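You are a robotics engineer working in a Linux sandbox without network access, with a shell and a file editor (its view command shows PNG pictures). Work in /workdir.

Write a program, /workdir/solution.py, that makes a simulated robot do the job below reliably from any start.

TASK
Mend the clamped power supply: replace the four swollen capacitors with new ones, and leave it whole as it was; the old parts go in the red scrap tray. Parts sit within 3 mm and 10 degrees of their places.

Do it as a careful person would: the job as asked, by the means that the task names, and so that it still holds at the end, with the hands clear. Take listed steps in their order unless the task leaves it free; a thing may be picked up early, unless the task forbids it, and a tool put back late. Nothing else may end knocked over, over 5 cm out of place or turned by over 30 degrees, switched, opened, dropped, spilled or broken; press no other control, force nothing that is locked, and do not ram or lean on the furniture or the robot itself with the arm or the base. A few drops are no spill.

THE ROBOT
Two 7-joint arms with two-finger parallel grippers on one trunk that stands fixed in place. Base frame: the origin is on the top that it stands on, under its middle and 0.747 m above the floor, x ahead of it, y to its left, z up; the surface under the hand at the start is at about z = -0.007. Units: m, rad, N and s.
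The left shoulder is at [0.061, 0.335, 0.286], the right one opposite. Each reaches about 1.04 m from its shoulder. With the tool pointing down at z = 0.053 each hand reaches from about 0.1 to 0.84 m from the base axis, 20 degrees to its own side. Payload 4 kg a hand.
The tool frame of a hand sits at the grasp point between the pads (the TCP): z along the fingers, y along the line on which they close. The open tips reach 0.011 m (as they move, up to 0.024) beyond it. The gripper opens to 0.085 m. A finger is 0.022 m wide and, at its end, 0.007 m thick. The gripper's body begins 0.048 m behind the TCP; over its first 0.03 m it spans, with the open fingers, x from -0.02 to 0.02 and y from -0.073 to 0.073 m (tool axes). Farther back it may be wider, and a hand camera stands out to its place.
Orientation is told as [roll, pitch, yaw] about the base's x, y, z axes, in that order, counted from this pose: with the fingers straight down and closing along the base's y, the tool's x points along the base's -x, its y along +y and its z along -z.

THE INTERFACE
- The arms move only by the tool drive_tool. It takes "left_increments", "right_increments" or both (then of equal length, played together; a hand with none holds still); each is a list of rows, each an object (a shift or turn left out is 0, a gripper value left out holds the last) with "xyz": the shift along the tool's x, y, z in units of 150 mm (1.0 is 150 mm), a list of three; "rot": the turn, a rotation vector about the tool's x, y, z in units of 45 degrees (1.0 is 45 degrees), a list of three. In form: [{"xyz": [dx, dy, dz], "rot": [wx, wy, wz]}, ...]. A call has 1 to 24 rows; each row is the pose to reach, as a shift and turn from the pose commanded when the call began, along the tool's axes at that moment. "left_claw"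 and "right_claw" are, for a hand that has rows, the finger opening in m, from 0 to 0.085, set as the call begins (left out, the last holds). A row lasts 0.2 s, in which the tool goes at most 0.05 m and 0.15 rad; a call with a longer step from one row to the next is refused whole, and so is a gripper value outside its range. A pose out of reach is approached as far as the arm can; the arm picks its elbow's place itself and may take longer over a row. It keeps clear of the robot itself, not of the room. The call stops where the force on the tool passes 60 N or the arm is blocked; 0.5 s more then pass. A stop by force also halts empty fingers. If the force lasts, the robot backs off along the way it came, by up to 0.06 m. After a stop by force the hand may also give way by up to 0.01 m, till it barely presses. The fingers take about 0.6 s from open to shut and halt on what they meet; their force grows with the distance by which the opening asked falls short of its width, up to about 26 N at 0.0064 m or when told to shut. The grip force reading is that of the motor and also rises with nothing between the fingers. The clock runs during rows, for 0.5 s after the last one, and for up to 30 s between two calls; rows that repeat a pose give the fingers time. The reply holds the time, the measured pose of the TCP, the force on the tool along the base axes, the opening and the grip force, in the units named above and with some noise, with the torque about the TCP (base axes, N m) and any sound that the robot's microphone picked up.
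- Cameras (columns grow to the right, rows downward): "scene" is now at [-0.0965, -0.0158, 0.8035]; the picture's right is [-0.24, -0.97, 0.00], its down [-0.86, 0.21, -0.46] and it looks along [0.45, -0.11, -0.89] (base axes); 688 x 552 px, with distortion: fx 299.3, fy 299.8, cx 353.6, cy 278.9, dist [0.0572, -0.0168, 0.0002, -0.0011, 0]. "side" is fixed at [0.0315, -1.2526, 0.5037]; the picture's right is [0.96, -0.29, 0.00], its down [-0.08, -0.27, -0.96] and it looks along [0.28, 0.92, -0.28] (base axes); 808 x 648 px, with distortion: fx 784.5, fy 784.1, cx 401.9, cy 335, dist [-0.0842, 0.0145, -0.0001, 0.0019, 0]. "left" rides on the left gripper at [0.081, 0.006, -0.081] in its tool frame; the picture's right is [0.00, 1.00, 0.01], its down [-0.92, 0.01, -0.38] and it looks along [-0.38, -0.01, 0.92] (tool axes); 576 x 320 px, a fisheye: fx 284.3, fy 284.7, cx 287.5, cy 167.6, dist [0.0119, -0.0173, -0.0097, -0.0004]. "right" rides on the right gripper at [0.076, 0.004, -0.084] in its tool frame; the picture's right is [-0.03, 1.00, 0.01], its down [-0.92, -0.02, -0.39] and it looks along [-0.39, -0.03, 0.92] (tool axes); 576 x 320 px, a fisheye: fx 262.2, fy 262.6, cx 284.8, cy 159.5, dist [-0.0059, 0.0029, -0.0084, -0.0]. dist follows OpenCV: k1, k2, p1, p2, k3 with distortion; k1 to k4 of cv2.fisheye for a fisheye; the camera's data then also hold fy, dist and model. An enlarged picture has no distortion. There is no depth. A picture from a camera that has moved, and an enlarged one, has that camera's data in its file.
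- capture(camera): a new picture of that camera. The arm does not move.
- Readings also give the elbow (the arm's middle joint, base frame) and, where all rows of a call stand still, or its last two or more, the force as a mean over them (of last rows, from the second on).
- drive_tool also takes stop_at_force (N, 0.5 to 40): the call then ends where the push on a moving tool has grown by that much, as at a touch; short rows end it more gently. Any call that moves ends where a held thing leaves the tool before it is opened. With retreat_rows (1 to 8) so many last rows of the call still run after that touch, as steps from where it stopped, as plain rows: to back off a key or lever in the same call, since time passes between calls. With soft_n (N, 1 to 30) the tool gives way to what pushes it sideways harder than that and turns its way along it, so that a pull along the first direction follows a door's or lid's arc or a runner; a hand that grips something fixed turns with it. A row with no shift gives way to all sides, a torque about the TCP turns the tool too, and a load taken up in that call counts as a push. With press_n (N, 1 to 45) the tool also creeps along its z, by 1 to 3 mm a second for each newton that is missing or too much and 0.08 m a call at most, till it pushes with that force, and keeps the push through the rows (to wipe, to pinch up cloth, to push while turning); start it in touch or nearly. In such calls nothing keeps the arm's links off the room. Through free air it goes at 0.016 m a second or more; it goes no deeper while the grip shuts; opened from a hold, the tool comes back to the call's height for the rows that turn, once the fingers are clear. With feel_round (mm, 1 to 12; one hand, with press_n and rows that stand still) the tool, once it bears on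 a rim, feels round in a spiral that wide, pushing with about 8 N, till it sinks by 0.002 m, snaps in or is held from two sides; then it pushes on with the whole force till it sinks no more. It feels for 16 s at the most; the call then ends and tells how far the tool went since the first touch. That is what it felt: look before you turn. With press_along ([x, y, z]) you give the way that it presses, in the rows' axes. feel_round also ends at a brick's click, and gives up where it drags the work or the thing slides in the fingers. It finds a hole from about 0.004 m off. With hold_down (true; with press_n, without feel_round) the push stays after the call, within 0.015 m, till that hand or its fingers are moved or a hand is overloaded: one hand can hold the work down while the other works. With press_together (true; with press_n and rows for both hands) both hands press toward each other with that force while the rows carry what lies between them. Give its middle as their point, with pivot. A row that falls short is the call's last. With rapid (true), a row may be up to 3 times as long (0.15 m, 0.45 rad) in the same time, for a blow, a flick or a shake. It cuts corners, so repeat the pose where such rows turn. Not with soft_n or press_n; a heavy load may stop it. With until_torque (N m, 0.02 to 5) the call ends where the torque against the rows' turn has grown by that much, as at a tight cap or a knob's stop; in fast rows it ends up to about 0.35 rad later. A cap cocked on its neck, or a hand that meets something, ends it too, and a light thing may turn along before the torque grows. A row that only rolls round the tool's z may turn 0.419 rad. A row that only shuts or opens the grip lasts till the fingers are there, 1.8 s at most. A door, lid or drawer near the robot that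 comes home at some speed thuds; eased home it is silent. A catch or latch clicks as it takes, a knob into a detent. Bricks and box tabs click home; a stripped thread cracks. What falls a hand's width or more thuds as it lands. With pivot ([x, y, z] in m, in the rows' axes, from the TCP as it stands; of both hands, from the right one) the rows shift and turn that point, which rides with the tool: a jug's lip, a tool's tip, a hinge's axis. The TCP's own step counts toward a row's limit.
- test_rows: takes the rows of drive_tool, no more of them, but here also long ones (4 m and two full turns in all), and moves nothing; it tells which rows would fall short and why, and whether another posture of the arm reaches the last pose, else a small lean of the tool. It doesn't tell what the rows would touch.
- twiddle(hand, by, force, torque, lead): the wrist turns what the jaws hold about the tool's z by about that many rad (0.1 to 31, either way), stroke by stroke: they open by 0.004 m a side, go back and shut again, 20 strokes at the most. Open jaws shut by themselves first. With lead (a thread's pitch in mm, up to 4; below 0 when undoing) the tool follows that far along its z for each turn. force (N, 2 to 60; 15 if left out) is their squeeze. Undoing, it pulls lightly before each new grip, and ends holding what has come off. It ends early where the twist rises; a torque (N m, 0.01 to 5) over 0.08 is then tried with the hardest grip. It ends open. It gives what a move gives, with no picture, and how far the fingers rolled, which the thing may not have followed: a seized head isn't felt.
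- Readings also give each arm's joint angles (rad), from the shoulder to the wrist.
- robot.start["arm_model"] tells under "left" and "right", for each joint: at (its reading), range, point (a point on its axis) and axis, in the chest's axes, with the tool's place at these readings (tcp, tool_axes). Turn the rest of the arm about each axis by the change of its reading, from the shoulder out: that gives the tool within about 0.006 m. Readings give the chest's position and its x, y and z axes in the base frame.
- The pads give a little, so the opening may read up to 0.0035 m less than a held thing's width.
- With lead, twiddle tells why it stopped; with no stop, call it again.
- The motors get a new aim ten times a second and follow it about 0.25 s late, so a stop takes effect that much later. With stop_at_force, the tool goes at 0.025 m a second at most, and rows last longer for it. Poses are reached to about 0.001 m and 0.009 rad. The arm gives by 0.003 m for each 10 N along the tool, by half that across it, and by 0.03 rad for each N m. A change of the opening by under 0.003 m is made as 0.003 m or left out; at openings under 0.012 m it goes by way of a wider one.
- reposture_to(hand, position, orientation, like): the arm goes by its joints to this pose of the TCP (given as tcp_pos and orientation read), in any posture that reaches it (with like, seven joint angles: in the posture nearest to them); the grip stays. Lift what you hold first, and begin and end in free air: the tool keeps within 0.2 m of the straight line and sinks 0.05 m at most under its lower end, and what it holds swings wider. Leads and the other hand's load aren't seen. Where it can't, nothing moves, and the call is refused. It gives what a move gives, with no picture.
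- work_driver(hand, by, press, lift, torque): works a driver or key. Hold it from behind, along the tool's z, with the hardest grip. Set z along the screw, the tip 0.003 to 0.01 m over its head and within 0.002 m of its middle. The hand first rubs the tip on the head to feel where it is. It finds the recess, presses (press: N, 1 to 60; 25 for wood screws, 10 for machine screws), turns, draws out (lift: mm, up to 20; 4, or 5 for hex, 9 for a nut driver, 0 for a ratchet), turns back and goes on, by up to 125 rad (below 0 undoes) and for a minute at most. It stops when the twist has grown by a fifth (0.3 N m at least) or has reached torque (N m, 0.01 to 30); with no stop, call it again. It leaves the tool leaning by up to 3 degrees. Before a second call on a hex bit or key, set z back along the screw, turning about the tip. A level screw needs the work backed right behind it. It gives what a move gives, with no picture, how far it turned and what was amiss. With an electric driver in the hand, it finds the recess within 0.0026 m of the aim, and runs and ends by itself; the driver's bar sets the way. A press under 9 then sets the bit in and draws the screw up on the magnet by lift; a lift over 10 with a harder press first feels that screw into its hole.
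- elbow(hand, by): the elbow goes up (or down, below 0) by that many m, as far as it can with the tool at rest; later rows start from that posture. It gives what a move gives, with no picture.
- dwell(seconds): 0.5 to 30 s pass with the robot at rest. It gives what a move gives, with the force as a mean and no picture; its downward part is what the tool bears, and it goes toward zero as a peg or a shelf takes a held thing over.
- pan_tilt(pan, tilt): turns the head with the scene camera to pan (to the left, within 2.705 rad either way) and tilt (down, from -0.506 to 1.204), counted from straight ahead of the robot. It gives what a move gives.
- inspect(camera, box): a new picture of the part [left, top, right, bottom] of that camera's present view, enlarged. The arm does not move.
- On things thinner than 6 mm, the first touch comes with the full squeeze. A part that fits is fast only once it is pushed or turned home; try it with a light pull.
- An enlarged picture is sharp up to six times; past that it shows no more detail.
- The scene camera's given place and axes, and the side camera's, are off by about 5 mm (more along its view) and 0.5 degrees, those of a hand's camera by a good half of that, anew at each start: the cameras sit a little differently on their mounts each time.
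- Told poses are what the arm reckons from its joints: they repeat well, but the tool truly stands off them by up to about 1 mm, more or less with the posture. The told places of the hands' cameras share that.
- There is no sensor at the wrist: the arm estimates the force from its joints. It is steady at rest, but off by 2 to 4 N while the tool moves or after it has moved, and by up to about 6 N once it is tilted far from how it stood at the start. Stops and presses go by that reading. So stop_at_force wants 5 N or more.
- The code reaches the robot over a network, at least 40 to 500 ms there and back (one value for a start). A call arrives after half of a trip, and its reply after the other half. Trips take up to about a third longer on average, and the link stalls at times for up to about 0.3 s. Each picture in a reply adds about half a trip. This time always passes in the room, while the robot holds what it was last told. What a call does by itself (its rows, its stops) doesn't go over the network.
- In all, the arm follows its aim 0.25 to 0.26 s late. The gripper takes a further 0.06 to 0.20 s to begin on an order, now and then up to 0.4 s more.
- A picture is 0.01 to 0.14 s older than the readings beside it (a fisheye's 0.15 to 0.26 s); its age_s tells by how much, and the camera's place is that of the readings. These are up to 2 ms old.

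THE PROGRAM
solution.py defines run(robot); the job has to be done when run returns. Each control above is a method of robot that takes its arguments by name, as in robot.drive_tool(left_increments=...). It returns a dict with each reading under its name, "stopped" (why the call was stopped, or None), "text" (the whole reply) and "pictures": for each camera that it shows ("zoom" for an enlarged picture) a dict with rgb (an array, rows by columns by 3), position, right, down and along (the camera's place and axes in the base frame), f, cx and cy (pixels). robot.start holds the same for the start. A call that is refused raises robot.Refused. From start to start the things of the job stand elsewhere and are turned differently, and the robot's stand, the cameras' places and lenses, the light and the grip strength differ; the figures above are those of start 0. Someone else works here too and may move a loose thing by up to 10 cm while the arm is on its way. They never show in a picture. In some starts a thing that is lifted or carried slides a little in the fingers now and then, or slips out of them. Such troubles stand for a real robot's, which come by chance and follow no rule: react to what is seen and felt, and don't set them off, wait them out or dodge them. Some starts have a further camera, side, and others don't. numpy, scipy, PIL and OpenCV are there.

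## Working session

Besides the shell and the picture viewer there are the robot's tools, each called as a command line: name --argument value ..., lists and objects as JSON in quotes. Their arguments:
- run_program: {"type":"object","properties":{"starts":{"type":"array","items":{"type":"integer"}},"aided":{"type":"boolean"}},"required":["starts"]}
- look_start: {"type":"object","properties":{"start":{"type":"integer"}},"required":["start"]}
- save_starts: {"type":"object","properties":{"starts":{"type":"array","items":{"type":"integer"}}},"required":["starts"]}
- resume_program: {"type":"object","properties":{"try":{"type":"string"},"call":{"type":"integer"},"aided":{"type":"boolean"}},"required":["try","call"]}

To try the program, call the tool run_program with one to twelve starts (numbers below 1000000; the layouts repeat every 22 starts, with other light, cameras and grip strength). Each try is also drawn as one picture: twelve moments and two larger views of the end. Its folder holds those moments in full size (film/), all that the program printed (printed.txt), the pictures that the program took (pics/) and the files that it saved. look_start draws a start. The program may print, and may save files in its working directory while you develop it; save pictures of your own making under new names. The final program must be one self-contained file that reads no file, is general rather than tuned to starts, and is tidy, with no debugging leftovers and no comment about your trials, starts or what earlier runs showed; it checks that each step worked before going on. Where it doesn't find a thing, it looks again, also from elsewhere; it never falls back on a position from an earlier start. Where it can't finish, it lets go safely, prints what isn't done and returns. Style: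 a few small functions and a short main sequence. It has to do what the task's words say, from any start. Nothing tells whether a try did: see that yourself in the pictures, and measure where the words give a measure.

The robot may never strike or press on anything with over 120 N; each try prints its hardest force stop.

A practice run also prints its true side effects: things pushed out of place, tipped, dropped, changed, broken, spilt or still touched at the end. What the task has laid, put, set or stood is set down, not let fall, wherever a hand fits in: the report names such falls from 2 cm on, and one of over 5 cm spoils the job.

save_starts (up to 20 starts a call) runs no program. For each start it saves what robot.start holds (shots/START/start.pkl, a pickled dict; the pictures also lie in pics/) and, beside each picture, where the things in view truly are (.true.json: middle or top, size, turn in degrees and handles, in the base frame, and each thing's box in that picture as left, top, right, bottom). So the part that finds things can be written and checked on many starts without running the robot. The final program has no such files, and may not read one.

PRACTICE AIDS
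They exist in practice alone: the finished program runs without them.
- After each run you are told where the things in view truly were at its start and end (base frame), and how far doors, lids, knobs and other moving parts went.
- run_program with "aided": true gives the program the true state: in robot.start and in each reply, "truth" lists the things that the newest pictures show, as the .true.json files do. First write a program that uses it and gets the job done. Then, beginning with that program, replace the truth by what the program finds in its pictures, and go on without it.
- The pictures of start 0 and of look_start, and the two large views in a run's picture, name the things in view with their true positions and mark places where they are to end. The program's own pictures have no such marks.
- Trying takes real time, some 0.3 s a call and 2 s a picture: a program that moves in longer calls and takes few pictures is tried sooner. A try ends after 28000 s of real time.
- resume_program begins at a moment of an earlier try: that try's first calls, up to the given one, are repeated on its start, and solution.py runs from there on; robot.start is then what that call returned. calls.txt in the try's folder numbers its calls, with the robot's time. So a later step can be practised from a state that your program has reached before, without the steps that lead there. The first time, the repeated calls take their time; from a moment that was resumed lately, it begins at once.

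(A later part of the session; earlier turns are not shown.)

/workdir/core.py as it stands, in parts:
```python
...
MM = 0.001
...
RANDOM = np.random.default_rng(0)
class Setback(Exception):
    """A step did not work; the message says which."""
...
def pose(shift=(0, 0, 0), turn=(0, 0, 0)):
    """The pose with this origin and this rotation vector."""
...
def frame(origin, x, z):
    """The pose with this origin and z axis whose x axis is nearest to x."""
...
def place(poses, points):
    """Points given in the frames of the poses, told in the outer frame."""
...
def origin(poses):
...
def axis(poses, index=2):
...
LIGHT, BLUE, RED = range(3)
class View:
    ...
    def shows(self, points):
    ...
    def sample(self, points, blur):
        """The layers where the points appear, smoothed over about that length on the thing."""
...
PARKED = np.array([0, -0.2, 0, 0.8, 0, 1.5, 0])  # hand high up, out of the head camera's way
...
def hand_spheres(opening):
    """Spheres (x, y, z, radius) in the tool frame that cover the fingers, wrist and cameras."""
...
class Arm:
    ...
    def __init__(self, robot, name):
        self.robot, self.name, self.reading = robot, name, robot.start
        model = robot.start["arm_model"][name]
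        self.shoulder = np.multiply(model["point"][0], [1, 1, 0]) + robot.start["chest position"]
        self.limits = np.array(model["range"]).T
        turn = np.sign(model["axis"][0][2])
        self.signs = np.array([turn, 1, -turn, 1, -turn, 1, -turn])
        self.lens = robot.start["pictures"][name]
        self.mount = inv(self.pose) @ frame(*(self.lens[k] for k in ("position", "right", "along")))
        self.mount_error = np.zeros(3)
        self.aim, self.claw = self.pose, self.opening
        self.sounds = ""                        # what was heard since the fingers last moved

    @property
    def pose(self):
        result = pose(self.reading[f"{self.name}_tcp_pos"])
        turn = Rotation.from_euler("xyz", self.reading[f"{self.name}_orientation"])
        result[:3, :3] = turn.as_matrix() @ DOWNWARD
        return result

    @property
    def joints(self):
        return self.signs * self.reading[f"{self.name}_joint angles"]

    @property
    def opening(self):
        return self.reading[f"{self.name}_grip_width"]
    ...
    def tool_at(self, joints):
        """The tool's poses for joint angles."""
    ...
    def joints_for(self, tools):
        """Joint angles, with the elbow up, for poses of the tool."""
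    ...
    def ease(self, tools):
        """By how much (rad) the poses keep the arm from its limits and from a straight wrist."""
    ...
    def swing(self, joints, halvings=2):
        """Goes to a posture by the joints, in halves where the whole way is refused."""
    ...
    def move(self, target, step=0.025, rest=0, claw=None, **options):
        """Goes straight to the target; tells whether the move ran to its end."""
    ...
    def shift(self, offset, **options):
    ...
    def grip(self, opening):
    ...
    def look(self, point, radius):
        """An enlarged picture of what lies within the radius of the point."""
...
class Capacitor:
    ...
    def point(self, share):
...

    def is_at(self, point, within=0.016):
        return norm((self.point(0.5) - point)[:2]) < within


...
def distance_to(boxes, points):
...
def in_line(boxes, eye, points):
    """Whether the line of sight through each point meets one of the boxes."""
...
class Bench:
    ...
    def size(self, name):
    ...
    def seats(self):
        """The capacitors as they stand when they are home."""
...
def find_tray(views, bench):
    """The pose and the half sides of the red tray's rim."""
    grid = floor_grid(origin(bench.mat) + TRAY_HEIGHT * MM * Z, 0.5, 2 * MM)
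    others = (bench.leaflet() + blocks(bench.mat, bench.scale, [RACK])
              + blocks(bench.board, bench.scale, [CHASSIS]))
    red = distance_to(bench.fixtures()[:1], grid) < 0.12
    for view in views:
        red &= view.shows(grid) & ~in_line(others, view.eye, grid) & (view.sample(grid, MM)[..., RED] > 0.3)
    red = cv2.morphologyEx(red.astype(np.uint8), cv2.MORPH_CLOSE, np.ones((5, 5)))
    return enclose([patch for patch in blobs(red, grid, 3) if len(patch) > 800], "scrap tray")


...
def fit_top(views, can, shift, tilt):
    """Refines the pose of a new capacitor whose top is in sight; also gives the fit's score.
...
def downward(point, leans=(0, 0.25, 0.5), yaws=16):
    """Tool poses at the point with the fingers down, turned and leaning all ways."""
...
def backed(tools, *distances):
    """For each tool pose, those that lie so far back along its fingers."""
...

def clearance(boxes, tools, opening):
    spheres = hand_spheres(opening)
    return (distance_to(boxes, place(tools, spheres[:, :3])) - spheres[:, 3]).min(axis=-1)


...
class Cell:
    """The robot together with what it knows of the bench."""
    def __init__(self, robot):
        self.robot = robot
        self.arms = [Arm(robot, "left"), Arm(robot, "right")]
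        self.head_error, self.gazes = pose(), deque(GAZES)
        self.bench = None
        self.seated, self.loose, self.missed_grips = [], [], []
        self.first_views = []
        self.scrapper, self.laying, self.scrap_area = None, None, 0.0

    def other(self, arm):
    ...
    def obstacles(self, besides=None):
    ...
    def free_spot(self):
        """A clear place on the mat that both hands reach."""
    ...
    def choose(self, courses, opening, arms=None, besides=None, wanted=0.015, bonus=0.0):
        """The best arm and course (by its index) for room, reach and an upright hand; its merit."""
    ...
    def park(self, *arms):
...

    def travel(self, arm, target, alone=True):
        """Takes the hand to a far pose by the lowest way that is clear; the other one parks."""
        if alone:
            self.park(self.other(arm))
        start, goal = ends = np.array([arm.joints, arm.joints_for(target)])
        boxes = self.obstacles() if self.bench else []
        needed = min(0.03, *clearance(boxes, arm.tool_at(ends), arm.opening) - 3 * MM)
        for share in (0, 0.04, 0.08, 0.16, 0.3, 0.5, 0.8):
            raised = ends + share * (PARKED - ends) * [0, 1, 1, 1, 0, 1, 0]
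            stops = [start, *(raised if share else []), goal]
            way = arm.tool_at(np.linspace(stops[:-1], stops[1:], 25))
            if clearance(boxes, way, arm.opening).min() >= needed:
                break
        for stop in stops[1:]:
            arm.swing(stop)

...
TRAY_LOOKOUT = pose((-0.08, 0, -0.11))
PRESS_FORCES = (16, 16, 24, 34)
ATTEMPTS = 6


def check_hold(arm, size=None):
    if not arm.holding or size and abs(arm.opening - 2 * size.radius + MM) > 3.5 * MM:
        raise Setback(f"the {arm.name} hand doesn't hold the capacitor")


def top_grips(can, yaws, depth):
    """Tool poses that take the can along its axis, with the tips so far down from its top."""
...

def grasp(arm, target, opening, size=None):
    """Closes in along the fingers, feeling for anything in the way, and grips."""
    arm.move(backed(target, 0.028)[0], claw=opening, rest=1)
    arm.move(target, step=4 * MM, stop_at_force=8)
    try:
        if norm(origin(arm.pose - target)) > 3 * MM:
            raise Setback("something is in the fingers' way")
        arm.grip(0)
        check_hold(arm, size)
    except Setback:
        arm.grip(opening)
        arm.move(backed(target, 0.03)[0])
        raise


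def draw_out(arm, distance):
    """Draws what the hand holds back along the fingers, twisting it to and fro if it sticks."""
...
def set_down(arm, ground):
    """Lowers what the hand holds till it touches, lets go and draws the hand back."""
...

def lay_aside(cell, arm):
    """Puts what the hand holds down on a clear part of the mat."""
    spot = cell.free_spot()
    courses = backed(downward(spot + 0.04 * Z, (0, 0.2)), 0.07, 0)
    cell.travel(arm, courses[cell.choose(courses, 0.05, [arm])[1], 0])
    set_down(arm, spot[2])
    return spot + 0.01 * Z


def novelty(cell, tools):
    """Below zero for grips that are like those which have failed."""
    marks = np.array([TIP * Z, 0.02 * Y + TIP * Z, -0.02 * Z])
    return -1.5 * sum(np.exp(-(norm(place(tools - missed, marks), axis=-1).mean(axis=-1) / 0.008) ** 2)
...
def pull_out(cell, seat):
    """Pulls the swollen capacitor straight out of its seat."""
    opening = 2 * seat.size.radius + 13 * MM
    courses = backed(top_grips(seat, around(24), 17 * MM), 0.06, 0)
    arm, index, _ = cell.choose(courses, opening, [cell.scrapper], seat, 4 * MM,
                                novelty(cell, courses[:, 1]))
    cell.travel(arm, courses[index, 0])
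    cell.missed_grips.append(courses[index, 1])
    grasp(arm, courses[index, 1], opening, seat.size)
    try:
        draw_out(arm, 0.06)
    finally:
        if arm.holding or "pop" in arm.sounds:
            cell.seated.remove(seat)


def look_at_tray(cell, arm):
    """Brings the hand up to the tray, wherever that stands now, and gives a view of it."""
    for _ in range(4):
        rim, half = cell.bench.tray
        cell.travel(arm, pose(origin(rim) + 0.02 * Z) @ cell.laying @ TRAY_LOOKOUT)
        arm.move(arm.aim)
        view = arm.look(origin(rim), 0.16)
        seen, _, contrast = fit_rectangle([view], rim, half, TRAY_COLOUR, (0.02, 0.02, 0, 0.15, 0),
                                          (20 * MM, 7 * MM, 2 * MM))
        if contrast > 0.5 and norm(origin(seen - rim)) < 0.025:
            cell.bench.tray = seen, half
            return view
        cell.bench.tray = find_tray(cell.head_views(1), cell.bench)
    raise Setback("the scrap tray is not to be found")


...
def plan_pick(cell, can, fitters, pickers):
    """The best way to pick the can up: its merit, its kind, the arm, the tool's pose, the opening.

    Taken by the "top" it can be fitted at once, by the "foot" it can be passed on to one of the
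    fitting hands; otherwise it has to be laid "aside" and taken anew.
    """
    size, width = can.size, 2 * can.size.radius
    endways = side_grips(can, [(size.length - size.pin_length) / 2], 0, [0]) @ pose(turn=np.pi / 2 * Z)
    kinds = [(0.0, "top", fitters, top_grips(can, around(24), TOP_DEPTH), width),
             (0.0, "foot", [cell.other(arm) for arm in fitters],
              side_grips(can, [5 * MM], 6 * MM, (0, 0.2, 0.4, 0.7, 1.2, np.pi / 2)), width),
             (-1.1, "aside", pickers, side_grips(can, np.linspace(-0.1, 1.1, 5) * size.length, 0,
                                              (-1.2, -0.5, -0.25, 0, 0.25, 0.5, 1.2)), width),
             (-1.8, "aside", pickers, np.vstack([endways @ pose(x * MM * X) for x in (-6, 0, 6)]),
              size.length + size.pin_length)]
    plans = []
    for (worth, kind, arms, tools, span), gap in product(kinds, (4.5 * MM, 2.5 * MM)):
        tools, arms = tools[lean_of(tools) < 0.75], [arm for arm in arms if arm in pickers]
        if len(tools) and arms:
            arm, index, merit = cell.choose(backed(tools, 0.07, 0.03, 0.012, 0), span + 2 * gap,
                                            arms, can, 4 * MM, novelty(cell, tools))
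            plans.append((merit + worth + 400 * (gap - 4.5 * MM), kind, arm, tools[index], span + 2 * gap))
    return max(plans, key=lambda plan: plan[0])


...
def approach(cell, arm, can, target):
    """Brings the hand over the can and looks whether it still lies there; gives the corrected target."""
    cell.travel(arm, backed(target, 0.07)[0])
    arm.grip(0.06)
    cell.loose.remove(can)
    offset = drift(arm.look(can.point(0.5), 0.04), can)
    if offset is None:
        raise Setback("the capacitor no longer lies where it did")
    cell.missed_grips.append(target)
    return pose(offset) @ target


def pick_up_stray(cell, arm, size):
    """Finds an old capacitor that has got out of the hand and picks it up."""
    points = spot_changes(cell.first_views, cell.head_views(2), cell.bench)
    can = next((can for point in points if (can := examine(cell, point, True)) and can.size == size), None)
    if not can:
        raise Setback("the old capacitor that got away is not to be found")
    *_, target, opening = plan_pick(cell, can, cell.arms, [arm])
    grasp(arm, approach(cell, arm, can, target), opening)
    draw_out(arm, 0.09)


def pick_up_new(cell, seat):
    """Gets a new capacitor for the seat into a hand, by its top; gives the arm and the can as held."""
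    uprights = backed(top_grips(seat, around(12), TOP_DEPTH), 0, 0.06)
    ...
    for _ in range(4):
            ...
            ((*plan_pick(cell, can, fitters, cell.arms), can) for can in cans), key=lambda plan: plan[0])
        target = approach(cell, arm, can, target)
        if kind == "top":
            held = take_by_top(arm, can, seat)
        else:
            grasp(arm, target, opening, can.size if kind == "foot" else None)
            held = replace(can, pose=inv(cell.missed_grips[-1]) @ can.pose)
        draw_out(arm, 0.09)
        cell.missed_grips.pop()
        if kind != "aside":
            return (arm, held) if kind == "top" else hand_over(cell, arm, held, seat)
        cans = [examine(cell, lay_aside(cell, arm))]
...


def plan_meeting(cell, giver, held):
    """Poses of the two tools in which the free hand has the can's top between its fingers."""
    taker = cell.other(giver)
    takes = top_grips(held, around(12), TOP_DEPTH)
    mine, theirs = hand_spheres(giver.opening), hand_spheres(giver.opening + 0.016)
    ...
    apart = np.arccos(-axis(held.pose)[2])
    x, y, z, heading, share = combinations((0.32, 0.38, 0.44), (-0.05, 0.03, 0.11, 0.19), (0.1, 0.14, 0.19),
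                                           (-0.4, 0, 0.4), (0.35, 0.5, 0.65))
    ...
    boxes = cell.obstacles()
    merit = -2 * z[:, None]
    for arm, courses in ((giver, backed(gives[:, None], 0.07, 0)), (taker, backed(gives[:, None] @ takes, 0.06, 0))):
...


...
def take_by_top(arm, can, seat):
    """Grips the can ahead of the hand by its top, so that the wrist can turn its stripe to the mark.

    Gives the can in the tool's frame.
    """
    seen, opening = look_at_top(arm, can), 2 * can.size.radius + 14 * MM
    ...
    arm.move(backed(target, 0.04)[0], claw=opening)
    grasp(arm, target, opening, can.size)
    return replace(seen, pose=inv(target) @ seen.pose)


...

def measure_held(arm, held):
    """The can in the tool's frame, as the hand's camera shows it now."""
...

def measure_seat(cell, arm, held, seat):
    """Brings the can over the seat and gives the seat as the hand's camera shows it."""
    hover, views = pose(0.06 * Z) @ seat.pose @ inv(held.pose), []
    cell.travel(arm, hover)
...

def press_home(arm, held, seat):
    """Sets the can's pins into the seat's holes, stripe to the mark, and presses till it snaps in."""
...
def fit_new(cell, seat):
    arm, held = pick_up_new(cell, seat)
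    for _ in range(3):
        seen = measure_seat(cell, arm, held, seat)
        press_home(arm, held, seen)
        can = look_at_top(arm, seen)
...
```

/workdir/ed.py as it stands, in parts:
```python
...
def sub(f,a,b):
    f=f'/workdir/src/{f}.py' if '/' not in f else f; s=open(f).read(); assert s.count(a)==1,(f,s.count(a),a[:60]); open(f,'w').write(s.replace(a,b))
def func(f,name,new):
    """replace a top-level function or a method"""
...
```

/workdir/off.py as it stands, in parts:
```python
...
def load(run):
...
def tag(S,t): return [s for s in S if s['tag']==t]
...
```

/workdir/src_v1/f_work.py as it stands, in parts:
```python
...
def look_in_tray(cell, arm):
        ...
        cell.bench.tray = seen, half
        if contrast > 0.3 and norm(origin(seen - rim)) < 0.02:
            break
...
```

```bash
cd /workdir && cat > /tmp/e.py <<'E'
import sys; sys.path.insert(0,'/workdir')
from ed import *
sub('b_arm','''        self.sounds = ""                        # what''','''        self.load = None                        # the capacitor last gripped, in the tool's frame
        self.sounds = ""                        # what''')
sub('b_arm','''    @property
    def parked(self):''','''    @property
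    def holding(self):
        return self.claw == 0 and self.opening > 8 * MM

    @property
    def parked(self):''') if 0 else None
sub('c_bench','''    def is_at(self''','''    def moved(self, by):
        return replace(self, pose=by @ self.pose)

    def is_at(self''')
sub('c_bench','''        red &= view.shows(grid) & ~in_line(others, view.eye, grid) & (view.sample(grid, MM)[..., RED] > 0.3)
''','''        red &= view.shows(grid) & ~in_line(others, view.eye, grid)
        red &= view.sample(np.array([grid, grid - 0.02 * Z]), MM)[..., RED].min(axis=0) > 0.3
''')
sub('f_work','contrast > 0.5 and norm','contrast > 0.3 and norm')
func('e_cell','clearance','''
def sphere_room(boxes, tools, opening):
    """Where the hand's spheres are at the tool's poses, and how far each is from the boxes."""
    spheres = hand_spheres(opening)
    middles = place(tools, spheres[:, :3])
    return middles, distance_to(boxes, middles) - spheres[:, 3]


def clearance(boxes, tools, opening):
    return sphere_room(boxes, tools, opening)[1].min(axis=-1)


def plan_route(arm, goal, boxes):
    """Postures that lead to the goal, straight or by the lowest of some detours that is clear."""
    ends = np.array([arm.joints, goal])
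    end_middles, end_rooms = sphere_room(boxes, arm.tool_at(ends), arm.opening)
    routes = ends[None]
    for spread in (0.02, 0.04, 0.06, 0.09, 0.13, 0.18, 0.25, 0.25, 0.25, 0):
        tools = arm.tool_at(np.hstack(np.linspace(routes[:, :-1], routes[:, 1:], 50 // len(routes[0]))))
        middles, rooms = sphere_room(boxes, tools, arm.opening)
        needed = (end_rooms + 0.15 * norm(middles[:, :, None] - end_middles, axis=-1)).min(axis=2)
        clear = np.all(rooms > np.minimum(needed - 4 * MM, 0.03), axis=(1, 2))
        if clear.any():
            effort = origin(tools)[..., 2].max(axis=1) + 0.1 * norm(np.diff(routes, axis=1), axis=2).sum(axis=1)
            return routes[clear][effort[clear].argmin(), 1:]
        shares = np.sort(RANDOM.uniform(-0.3, 1.3, (60, 2, 2)).clip(0, 1), axis=1).repeat([6, 1], axis=2)
        offsets = spread * (Z + RANDOM.normal(0, 0.6, (60, 2, 3)))
        detours = pose(offsets) @ arm.tool_at(ends[0] + shares * (ends[1] - ends[0]))
        usable = arm.ease(detours).min(axis=1) >= min(arm.ease(detours).min(axis=1).max(), 0.03)
        routes = np.array([[ends[0], *stops, goal] for stops in arm.joints_for(detours[usable])])
    raise Setback(f"the {arm.name} hand finds no clear way")
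''')
func('e_cell','travel','''
    def travel(self, arm, target, alone=True):
        """Takes the hand to a far pose; the other one parks first, if this one is to be alone."""
        if alone:
            self.park(self.other(arm))
        for stop in plan_route(arm, arm.joints_for(target), self.obstacles() if self.bench else []):
            arm.swing(stop)
''')
s=open('src/e_cell.py').read().replace('missed_grips','tried_grips'); open('src/e_cell.py','w').write(s)
s=open('src/f_work.py').read().replace('missed_grips','tried_grips'); open('src/f_work.py','w').write(s)
func('f_work','check_hold','''
def check_hold(arm, across=False):
    """Makes sure that the hand holds its load, and, if asked, that it does so across the can."""
    if not arm.holding or across and abs(arm.opening - 2 * arm.load.size.radius + MM) > 3.5 * MM:
        raise Setback(f"the {arm.name} hand doesn't hold the capacitor")
''')
sub('f_work','def grasp(arm, target, opening, size=None):','def grasp(arm, can, target, opening, across=True):')
sub('f_work','''        arm.grip(0)
        check_hold(arm, size)''','''        arm.grip(0)
        arm.load = can.moved(inv(arm.aim))
        check_hold(arm, across)''')
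func('f_work','lay_aside','''
def lay_aside(cell, arm):
    """Lays the capacitor in the hand down on its side on a clear part of the mat."""
    spot = cell.free_spot()
    tools = downward(spot + 0.022 * Z, (0, 0.3, 0.6, 0.8, 1)) @ pose(-arm.load.point(0.5))
    courses = np.stack([pose(0.06 * Z) @ tools, tools], axis=1)
    _, index, _ = cell.choose(courses, arm.opening + 12 * MM, [arm], wanted=4 * MM,
                              bonus=-5 * np.maximum(np.abs(axis(tools @ arm.load.pose)[:, 2]), 0.3))
    cell.travel(arm, courses[index, 0])
    set_down(arm, spot[2])
    return spot + 0.01 * Z
''')
sub('f_work','grasp(arm, courses[index, 1], opening, seat.size)','grasp(arm, seat, courses[index, 1], opening)')
sub('f_work','''; gives the corrected target."""''','''.

    Gives the can and the tool's target, both corrected by what is seen.
    """''')
sub('f_work','    return pose(offset) @ target\n','    return can.moved(pose(offset)), pose(offset) @ target\n')
sub('f_work','grasp(arm, approach(cell, arm, can, target), opening)','grasp(arm, *approach(cell, arm, can, target), opening, across=False)')
sub('f_work','by its top; gives the arm and the can as held.','by its top; gives that arm.')
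sub('f_work','''        target = approach(cell, arm, can, target)
        if kind == "top":
            held = take_by_top(arm, can, seat)
        else:
            grasp(arm, target, opening, can.size if kind == "foot" else None)
            held = replace(can, pose=inv(cell.tried_grips[-1]) @ can.pose)
''','''        can, target = approach(cell, arm, can, target)
        if kind == "top":
            take_by_top(arm, can, seat)
        else:
            grasp(arm, can, target, opening, across=kind == "foot")
''')
sub('f_work','return (arm, held) if kind == "top" else hand_over(cell, arm, held, seat)','return arm if kind == "top" else hand_over(cell, arm, seat)')
sub('f_work','(0, 0.2, 0.4, 0.7, 1.2, np.pi / 2)','(0, 0.2, 0.4)')
sub('f_work','(-1.2, -0.5, -0.25, 0, 0.25, 0.5, 1.2)','(-1.2, -0.8, -0.4, 0, 0.4, 0.8, 1.2)')
sub('f_work','def plan_meeting(cell, giver, held):','def plan_meeting(cell, giver):')
sub('f_work','''    taker = cell.other(giver)
    takes =''','''    taker, held = cell.other(giver), giver.load
    takes =''')
sub('f_work','merit = -2 * z[:, None]','merit = -(4 * z + 0.1 * np.abs(giver.joints_for(gives) - giver.joints).max(axis=1))[:, None]')
sub('f_work','(0.1, 0.14, 0.19)','(0.07, 0.11, 0.17)')
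sub('f_work','''to the mark.

    Gives the can in the tool's frame.
    """''','''to the mark."""''')
sub('f_work','''    grasp(arm, target, opening, can.size)
    return replace(seen, pose=inv(target) @ seen.pose)
''','''    grasp(arm, seen, target, opening)
''')
func('f_work','hand_over','''
def hand_over(cell, giver, seat):
    """Passes the can to the other hand; gives that arm."""
    taker = cell.other(giver)
    give, take = plan_meeting(cell, giver)
    cell.travel(giver, give)
    check_hold(giver, across=True)
    taker.grip(0.06)
    cell.travel(taker, backed(take, 0.06)[0], alone=False)
    take_by_top(taker, giver.load.moved(giver.pose), seat)
    giver.grip(giver.opening + 12 * MM)
    giver.move(backed(give, 0.07)[0])
    return taker
''')
func('f_work','measure_held','''
def measure_load(arm):
    """Finds, with the hand's camera, how the can now sits in the fingers."""
    check_hold(arm, across=True)
    can = arm.load.moved(arm.pose)
    can, score = fit_top([arm.look(can.point(0.5), 0.03)], can, 2.5 * MM, 0.1)
    if score < 0.6:
        raise Setback("the capacitor sits askew in the fingers")
    arm.load = can.moved(inv(arm.pose))
''')
sub('f_work','def measure_seat(cell, arm, held, seat):','def measure_seat(cell, arm, seat):')
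sub('f_work','pose(0.06 * Z) @ seat.pose @ inv(held.pose), []','pose(0.06 * Z) @ seat.pose @ inv(arm.load.pose), []')
func('f_work','press_home','''
def set_on_holes(arm, seat):
    """Lowers the can, stripe to the mark, till its pins touch; gives the tool's pose for home."""
    for height in (0.035, 0.012):
        arm.move(pose(height * Z) @ seat.pose @ inv(arm.load.pose), step=0.012, rest=2)
        measure_load(arm)
    home = seat.pose @ inv(arm.load.pose)
    arm.move(pose(9 * MM * Z) @ home, step=3 * MM, rest=1)
    arm.shift(origin(home - arm.pose) * [1, 1, 0], rest=1)
    arm.shift(-0.011 * Z, step=MM, stop_at_force=6)
    return home


def press_home(arm, seat):
    """Gets the can's pins into the seat's holes, presses till it snaps in, and lets go."""
    def press(force, **options):
        if "snap" not in arm.sounds:
            arm.move(arm.aim, rest=6, press_n=force, press_along=(-arm.aim[2, :3]).tolist(), **options)

    def in_holes():
        return origin(arm.pose - home)[2] < 0.7 * seat.size.pin_length

    for _ in range(4):
        home = set_on_holes(arm, seat)
        press(10)
        if not in_holes():
            press(15, feel_round=2.5)
        for force in (16, 22, 30):
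            if in_holes():
                press(force)
        if "snap" in arm.sounds:
            arm.grip(arm.opening + 12 * MM)
            arm.move(backed(arm.aim, 0.06)[0], step=0.012)
            return
        draw_out(arm, 0.02)
    raise Setback("the capacitor doesn't snap into its seat")
''')
sub('f_work','PRESS_FORCES = (16, 16, 24, 34)\n','')
sub('f_work','''    arm, held = pick_up_new(cell, seat)
    for _ in range(3):
        seen = measure_seat(cell, arm, held, seat)
        press_home(arm, held, seen)''','''    arm = pick_up_new(cell, seat)
    for _ in range(3):
        seen = measure_seat(cell, arm, seat)
        press_home(arm, seen)''')
sub('f_work','''        held = take_by_top(arm, can, seat)
        draw_out(arm, 0.06)''','''        take_by_top(arm, can, seat)
        draw_out(arm, 0.06)''')
E
python /tmp/e.py; python build.py log mech; python lint.py; cat > t6.py <<'E'
from off import *
from core import *
import time,types
class R: pass
for run,n in (('021_start38',16),('021_start28',6)):
    S=load(run); B=tag(S,'bench')[0]['bench']; r=R(); r.start=pickle.load(open(f'shots/{n}/start.pkl','rb')); c=Cell(r); c.bench=B; c.seated=B.seats()
    cans=[t['out'] for t in tag(S,'find_capacitor')[:4]]; c.loose=list(cans)
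    for can in cans:
        t=time.time(); m,kind,arm,tool,op=plan_pick(c,can,c.arms,c.arms); t1=time.time()-t
        def setq(a,q): a.reading=dict(a.reading); a.reading[f'{a.name}_joint angles']=q*a.signs
        out=[]
        def go(a,T):
            t=time.time(); rt=plan_route(a,a.joints_for(T),c.obstacles()); q=np.vstack([a.joints,rt]); out.append((len(rt),round(origin(a.tool_at(np.linspace(q[:-1],q[1:],9)))[...,2].max()*1e3),round(time.time()-t,1))); setq(a,rt[-1])
        for a in c.arms: setq(a,PARKED)
        go(arm,backed(tool,.09)[0]); arm.load=can.moved(inv(tool)); arm.reading[f'{arm.name}_grip_width']=.024
        if kind=='foot':
            g,tk=plan_meeting(c,arm); go(arm,g); o=c.other(arm); go(o,backed(tk,.06)[0]); go(o,top_grips(c.seated[0],np.array([1.]),-.05)[0]); out.append(origin(g)*1e3)
        print(round(m,2),kind,arm.name,round(t1,1),out)
E
python t6.py
```

```text
undefined set()
unused set()
lines 1376 long 45
-0.05 foot left 0.5 [(1, 801, 0.0), (3, 148, 0.3), (1, 801, 0.0), (1, 164, 0.0), array([453.6, 144.4, 105. ])]
-1.58 aside left 0.5 [(1, 801, 0.0)]
-0.39 foot left 0.5 [(1, 801, 0.0), (3, 118, 0.3), (1, 801, 0.0), (1, 164, 0.0), array([452. , 140.5, 106.4])]
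-1.56 aside left 0.6 [(1, 801, 0.0)]
-2.11 aside left 0.5 [(1, 801, 0.0)]
-0.15 foot right 0.5 [(1, 801, 0.0), (1, 118, 0.0), (1, 801, 0.0), (3, 133, 0.3), array([439. , 153.7,  76.2])]
-1.89 foot left 0.5 [(1, 801, 0.0), (1, 114, 0.0), (1, 801, 0.0), (1, 133, 0.0), array([451.9, 220.6,  70.4])]
-1.25 aside right 0.5 [(1, 801, 0.0)]
```

```bash
cd /workdir && ls && wc -l src/*.py
```

```text
ba.py
build.py
core.py
data
dev
ed.py
geo1.py
lib0.py
lint.py
mont.py
off.py
pics
rep.py
runs
sh.py
shots
solution.py
src
src_v1
start0
stats.py
t1.py
t2.py
t3.py
t4.py
t5.py
t6.py
tt.py
v
  153 src/a_base.py
  148 src/b_arm.py
  246 src/c_bench.py
  172 src/d_parts.py
  203 src/e_cell.py
  454 src/f_work.py
 1376 total
```

```bash
cd /workdir && cat src/a_base.py src/b_arm.py
```

```text
"""Replaces the four swollen capacitors of the clamped power supply.

The head camera maps the bench; the hand cameras measure each part from close by.  The old
capacitors are pulled and set down in the tray.  One hand picks each new one up by its pin end and
passes it to the other, which finds its stripe, turns that to the white mark and presses it home.
Poses are 4 x 4 matrices in the base frame, and most functions take whole stacks of them.
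"""
from collections import deque
from contextlib import suppress
from copy import copy
from dataclasses import dataclass, replace
from itertools import product

import cv2
import numpy as np
from numpy.linalg import inv, norm
from scipy.spatial.transform import Rotation

MM = 0.001
X, Y, Z = np.eye(3)
RANDOM = np.random.default_rng(0)


class Setback(Exception):
    """A step did not work; the message says which."""


# ---------------------------------------------------------------- geometry

def pose(shift=(0, 0, 0), turn=(0, 0, 0)):
    """The pose with this origin and this rotation vector."""
    shift, turn = np.broadcast_arrays(np.asarray(shift, float), np.asarray(turn, float))
    result = np.tile(np.eye(4), shift.shape[:-1] + (1, 1))
    rotation = Rotation.from_rotvec(turn.reshape(-1, 3).copy())
    result[..., :3, :3] = rotation.as_matrix().reshape(shift.shape + (3,))
    result[..., :3, 3] = shift
    return result


def frame(origin, x, z):
    """The pose with this origin and z axis whose x axis is nearest to x."""
    z = unit(z)
    y = unit(np.cross(z, x))
    result = pose(origin + 0 * y)
    result[..., :3, 0], result[..., :3, 1], result[..., :3, 2] = np.cross(y, z), y, z
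    return result


def place(poses, points):
    """Points given in the frames of the poses, told in the outer frame."""
    return points @ np.swapaxes(poses[..., :3, :3], -1, -2) + poses[..., None, :3, 3]


def origin(poses):
    return poses[..., :3, 3]


def axis(poses, index=2):
    return poses[..., :3, index]


def unit(vectors):
    return vectors / (norm(vectors, axis=-1, keepdims=True) + 1e-12)


def vectors(x, y, z):
    return np.stack(np.broadcast_arrays(x, y, z), axis=-1).astype(float)


def circle(angles, radius=1.0, z=0.0):
    return vectors(radius * np.cos(angles), radius * np.sin(angles), z)


def around(count):
    return np.linspace(-np.pi, np.pi, count, endpoint=False)


def combinations(*values):
    """One flat array for each list of values; together they run through all combinations."""
    return [grid.ravel() for grid in np.meshgrid(*values, indexing="ij")]


def rotation_vector(poses):
    return Rotation.from_matrix(poses[..., :3, :3]).as_rotvec()


def search(score, spread, start=None, rounds=14, count=240):
    """The parameters near start with the highest score (cross-entropy method), and that score."""
    spread = np.asarray(spread, float)
    mean = np.zeros(len(spread)) if start is None else np.asarray(start, float)
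    scatter = np.eye(len(spread))
    for _ in range(rounds):
        steps = RANDOM.multivariate_normal(0 * mean, scatter, count)
        best = steps[np.argsort(-score(mean + steps * spread))[:count // 8]]
        mean = mean + best.mean(axis=0) * spread
        scatter = 0.2 * scatter + 0.8 * best.T @ best / len(best)
    return mean, float(score(mean[None])[0])


# ---------------------------------------------------------------- pictures

LIGHT, BLUE, RED = range(3)


class View:
    """An enlarged picture as layers of lightness, blueness and redness, with its camera."""

    def __init__(self, picture, correction=np.eye(4)):
        camera = correction @ frame(picture["position"], picture["right"], picture["along"])
        self.eye, self.axes = origin(camera), camera[:3, :3]
        self.focal, self.centre = picture["f"], np.array([picture["cx"], picture["cy"]])
        red, green, blue = cv2.split(np.log(picture["rgb"].astype(np.float32) + 12))
        self.layers = cv2.merge([(red + green + blue) / 3, blue - (red + green) / 2, red - green])
        self.blurred = {}

    def showing(self, layer):
        """The same view with all its layers replaced by this one."""
        view = copy(self)
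        view.layers, view.blurred = cv2.merge([np.float32(layer)] * 3), {}
        return view

    def pixels(self, points):
        local = (points - self.eye) @ self.axes
        return local[..., :2] / np.maximum(local[..., 2:], MM) * self.focal + self.centre

    def shows(self, points):
        pixels = self.pixels(points)
        return np.all((pixels >= 0) & (pixels < self.layers.shape[1::-1]), axis=-1)

    def sample(self, points, blur):
        """The layers where the points appear, smoothed over about that length on the thing."""
        distance = norm(points.reshape(-1, 3).mean(axis=0) - self.eye)
        level = round(2 * np.log2(max(blur * self.focal / distance, 0.5)))
        if level not in self.blurred:
            self.blurred[level] = cv2.GaussianBlur(self.layers, (0, 0), 2 ** (level / 2))
        pixels = self.pixels(points).astype(np.float32).reshape(-1, points.shape[-2], 2)
        values = cv2.remap(self.blurred[level], pixels, None, cv2.INTER_LINEAR,
                           borderMode=cv2.BORDER_REPLICATE)
        return values.reshape(points.shape)


def zoom_box(camera, direction, half_angle):
    """The box of a camera's picture round a direction that is given in the camera's axes."""
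    sideways = norm(direction[:2]) + 1e-9
    fisheye = camera.get("model") == "fisheye"
    radius = np.arctan2(sideways, direction[2]) if fisheye else sideways / direction[2]
    middle = direction[:2] / sideways * radius * camera["f"] + [camera["cx"], camera["cy"]]
    size = np.array(camera["rgb"].shape[1::-1])
    half = np.minimum(half_angle * camera["f"], size / 2)
    middle = np.clip(middle, half, size - half)
    return [int(value) for value in (*(middle - half), *(middle + half))]


# ---------------------------------------------------------------- arms

UPPER_ARM, FOREARM, HAND = 0.421, 0.314, 0.310
TIP = 0.0235                                    # how far the nearly shut tips reach beyond the TCP
PADS_MIDDLE, PADS_SIZE = (11.5, 0, 2.8), (33.6, 11.5)  # mm; the shut pads' side toward the camera
TOP_DEPTH = 0.014
PARKED = np.array([0, -0.2, 0, 0.8, 0, 1.5, 0])  # hand high up, out of the head camera's way
DOWNWARD = np.diag([-1.0, 1.0, -1.0])           # the tool's axes at orientation zero


def hand_spheres(opening):
    """Spheres (x, y, z, radius) in the tool frame that cover the fingers, wrist and cameras."""
    gap = opening / 2 / MM
    fingers = [(x, gap + 3.5, z, 3.7) for x in (-7.5, 0, 7.5) for z in (20, 12, 2)]
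    fingers += [(x, gap + y, 23, 0.7) for x in (-10.5, 10.5) for y in (0.5, 7)]
    fingers += [(0, gap + 8, 10, 8), (0, gap + 10, -5, 11), (0, gap + 26, -30, 12), (0, 55, -62, 18)]
    fingers += [(x, gap + 12, -25, 10) for x in (-11, 11)]
    body = [(0, 0, -78, 38), (0, 0, -120, 46), (0, 0, -170, 50), (0, 0, -230, 50), (0, 0, -310, 65)]
    body += [(x, y, z, r) for x, z, r in ((90, -95, 28), (-42, -115, 24), (62, -160, 28))
             for y in (-22, 22)]
    return np.array(fingers + [(x, -y, z, r) for x, y, z, r in fingers] + body) * MM


class Arm:
    """One arm with its gripper and camera."""

    def __init__(self, robot, name):
        self.robot, self.name, self.reading = robot, name, robot.start
        model = robot.start["arm_model"][name]
        self.shoulder = np.multiply(model["point"][0], [1, 1, 0]) + robot.start["chest position"]
        self.limits = np.array(model["range"]).T
        turn = np.sign(model["axis"][0][2])
        self.signs = np.array([turn, 1, -turn, 1, -turn, 1, -turn])
        self.lens = robot.start["pictures"][name]
        self.mount = inv(self.pose) @ frame(*(self.lens[k] for k in ("position", "right", "along")))
        self.mount_error = np.zeros(3)
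        self.aim, self.claw = self.pose, self.opening
        self.load = None                        # the capacitor last gripped, in the tool's frame
        self.sounds = ""                        # what was heard since the fingers last moved

    @property
    def pose(self):
        result = pose(self.reading[f"{self.name}_tcp_pos"])
        turn = Rotation.from_euler("xyz", self.reading[f"{self.name}_orientation"])
        result[:3, :3] = turn.as_matrix() @ DOWNWARD
        return result

    @property
    def joints(self):
        return self.signs * self.reading[f"{self.name}_joint angles"]

    @property
    def opening(self):
        return self.reading[f"{self.name}_grip_width"]

    @property
    def parked(self):
        return np.abs(self.joints - PARKED)[:6].max() < 0.1

    @property
    def holding(self):
        return self.claw == 0 and self.opening > 8 * MM

    def tool_at(self, joints):
        """The tool's poses for joint angles."""
        result = pose(self.shoulder)
        for index, length in enumerate((0, 0, UPPER_ARM, 0, FOREARM, 0, HAND)):
            result = result @ pose(length * Z, joints[..., index, None] * (Y if index % 2 else Z))
        return result @ pose(turn=np.pi * Z)

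    def joints_for(self, tools):
        """Joint angles, with the elbow up, for poses of the tool."""
        x, y, z = np.moveaxis(origin(tools) - HAND * axis(tools) - self.shoulder, -1, 0)
        cosine = (x * x + y * y + z * z - UPPER_ARM ** 2 - FOREARM ** 2) / (2 * UPPER_ARM * FOREARM)
        bearing, elbow = np.arctan2(y, x), np.arccos(np.clip(cosine, -1, 1))
        lift = (np.arctan2(np.hypot(x, y), z)
                - np.arctan2(FOREARM * np.sin(elbow), UPPER_ARM + FOREARM * np.cos(elbow)))
        forearm = pose(turn=vectors(0, 0, bearing)) @ pose(turn=vectors(0, lift + elbow, 0))
        wrist = inv(forearm) @ tools
        side = np.where(wrist[..., 0, 2] < 0, -1, 1)
        return np.stack([bearing, lift, 0 * lift, elbow,
                         np.arctan2(side * wrist[..., 1, 2], side * wrist[..., 0, 2]),
                         side * np.arccos(np.clip(wrist[..., 2, 2], -1, 1)),
                         np.arctan2(-side * wrist[..., 2, 1], side * wrist[..., 2, 0])], axis=-1)

    def elbow_for(self, tools):
        bearing, lift = np.moveaxis(self.joints_for(tools)[..., :2], -1, 0)
        return self.shoulder + UPPER_ARM * circle(bearing, np.sin(lift), np.cos(lift))

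    def ease(self, tools):
        """By how much (rad) the poses keep the arm from its limits and from a straight wrist."""
        joints = self.joints_for(tools)
        room = np.minimum(joints - self.limits[0], self.limits[1] - joints).min(axis=-1)
        return np.minimum.reduce([room, joints[..., 3] - 0.35, np.abs(joints[..., 5]),
                                  1.5 - np.abs(joints[..., 4])])

    def swing(self, joints, halvings=2):
        """Goes to a posture by the joints, in halves where the whole way is refused."""
        target = self.tool_at(joints)
        angles = Rotation.from_matrix(target[:3, :3] @ DOWNWARD).as_euler("xyz")
        try:
            self.reading = self.robot.reposture_to(
                hand=self.name, position=origin(target).tolist(), orientation=angles.tolist(),
                like=(self.signs * joints).tolist())
        except self.robot.Refused as refusal:
            if not halvings:
                raise Setback(f"the {self.name} arm can't get there ({refusal})") from refusal
            for stop in ((self.joints + joints) / 2, joints):
                self.swing(stop, halvings - 1)
        self.aim = self.pose if self.reading["stopped"] else target
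        if self.reading["stopped"]:
            raise Setback(f"the {self.name} arm was stopped on its way ({self.reading['stopped']})")

    def rows(self, target, step, rest=0):
        """Rows for a straight way to the target, with some more that stay there."""
        way = inv(self.aim) @ target
        shift, turn = origin(way), rotation_vector(way)
        count = int(min(24 - rest, max(norm(shift) / step, norm(turn) / 0.12) + 1))
        shares = np.minimum(np.arange(1, count + rest + 1) / count, 1)
        return {f"{self.name}_increments": [{"xyz": (share * shift / 0.15).tolist(),
                                             "rot": (share * turn / (np.pi / 4)).tolist()}
                                            for share in shares]}

    def move(self, target, step=0.025, rest=0, claw=None, **options):
        """Goes straight to the target; tells whether the move ran to its end."""
        if claw is not None:
            options[f"{self.name}_claw"] = self.claw = float(claw)
            self.sounds = ""
        self.reading = self.robot.drive_tool(**self.rows(target, step, rest), **options)
        self.sounds += self.reading.get("heard", "")
        arrived = not self.reading["stopped"] and norm(origin(self.pose - target)) < 3 * MM
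        self.aim = target if arrived and "press_n" not in options else self.pose
        return arrived

    def shift(self, offset, **options):
        return self.move(pose(offset) @ self.aim, **options)

    def grip(self, opening):
        self.move(self.aim, rest=1, claw=opening)

    def look(self, point, radius):
        """An enlarged picture of what lies within the radius of the point."""
        direction = place(inv(self.pose @ self.mount), point)[0]
        box = zoom_box(self.lens, direction, radius / norm(direction))
        picture = self.robot.inspect(camera=self.name, box=box)["pictures"]["zoom"]
        return View(picture, pose(self.pose[:3, :3] @ self.mount_error))
```

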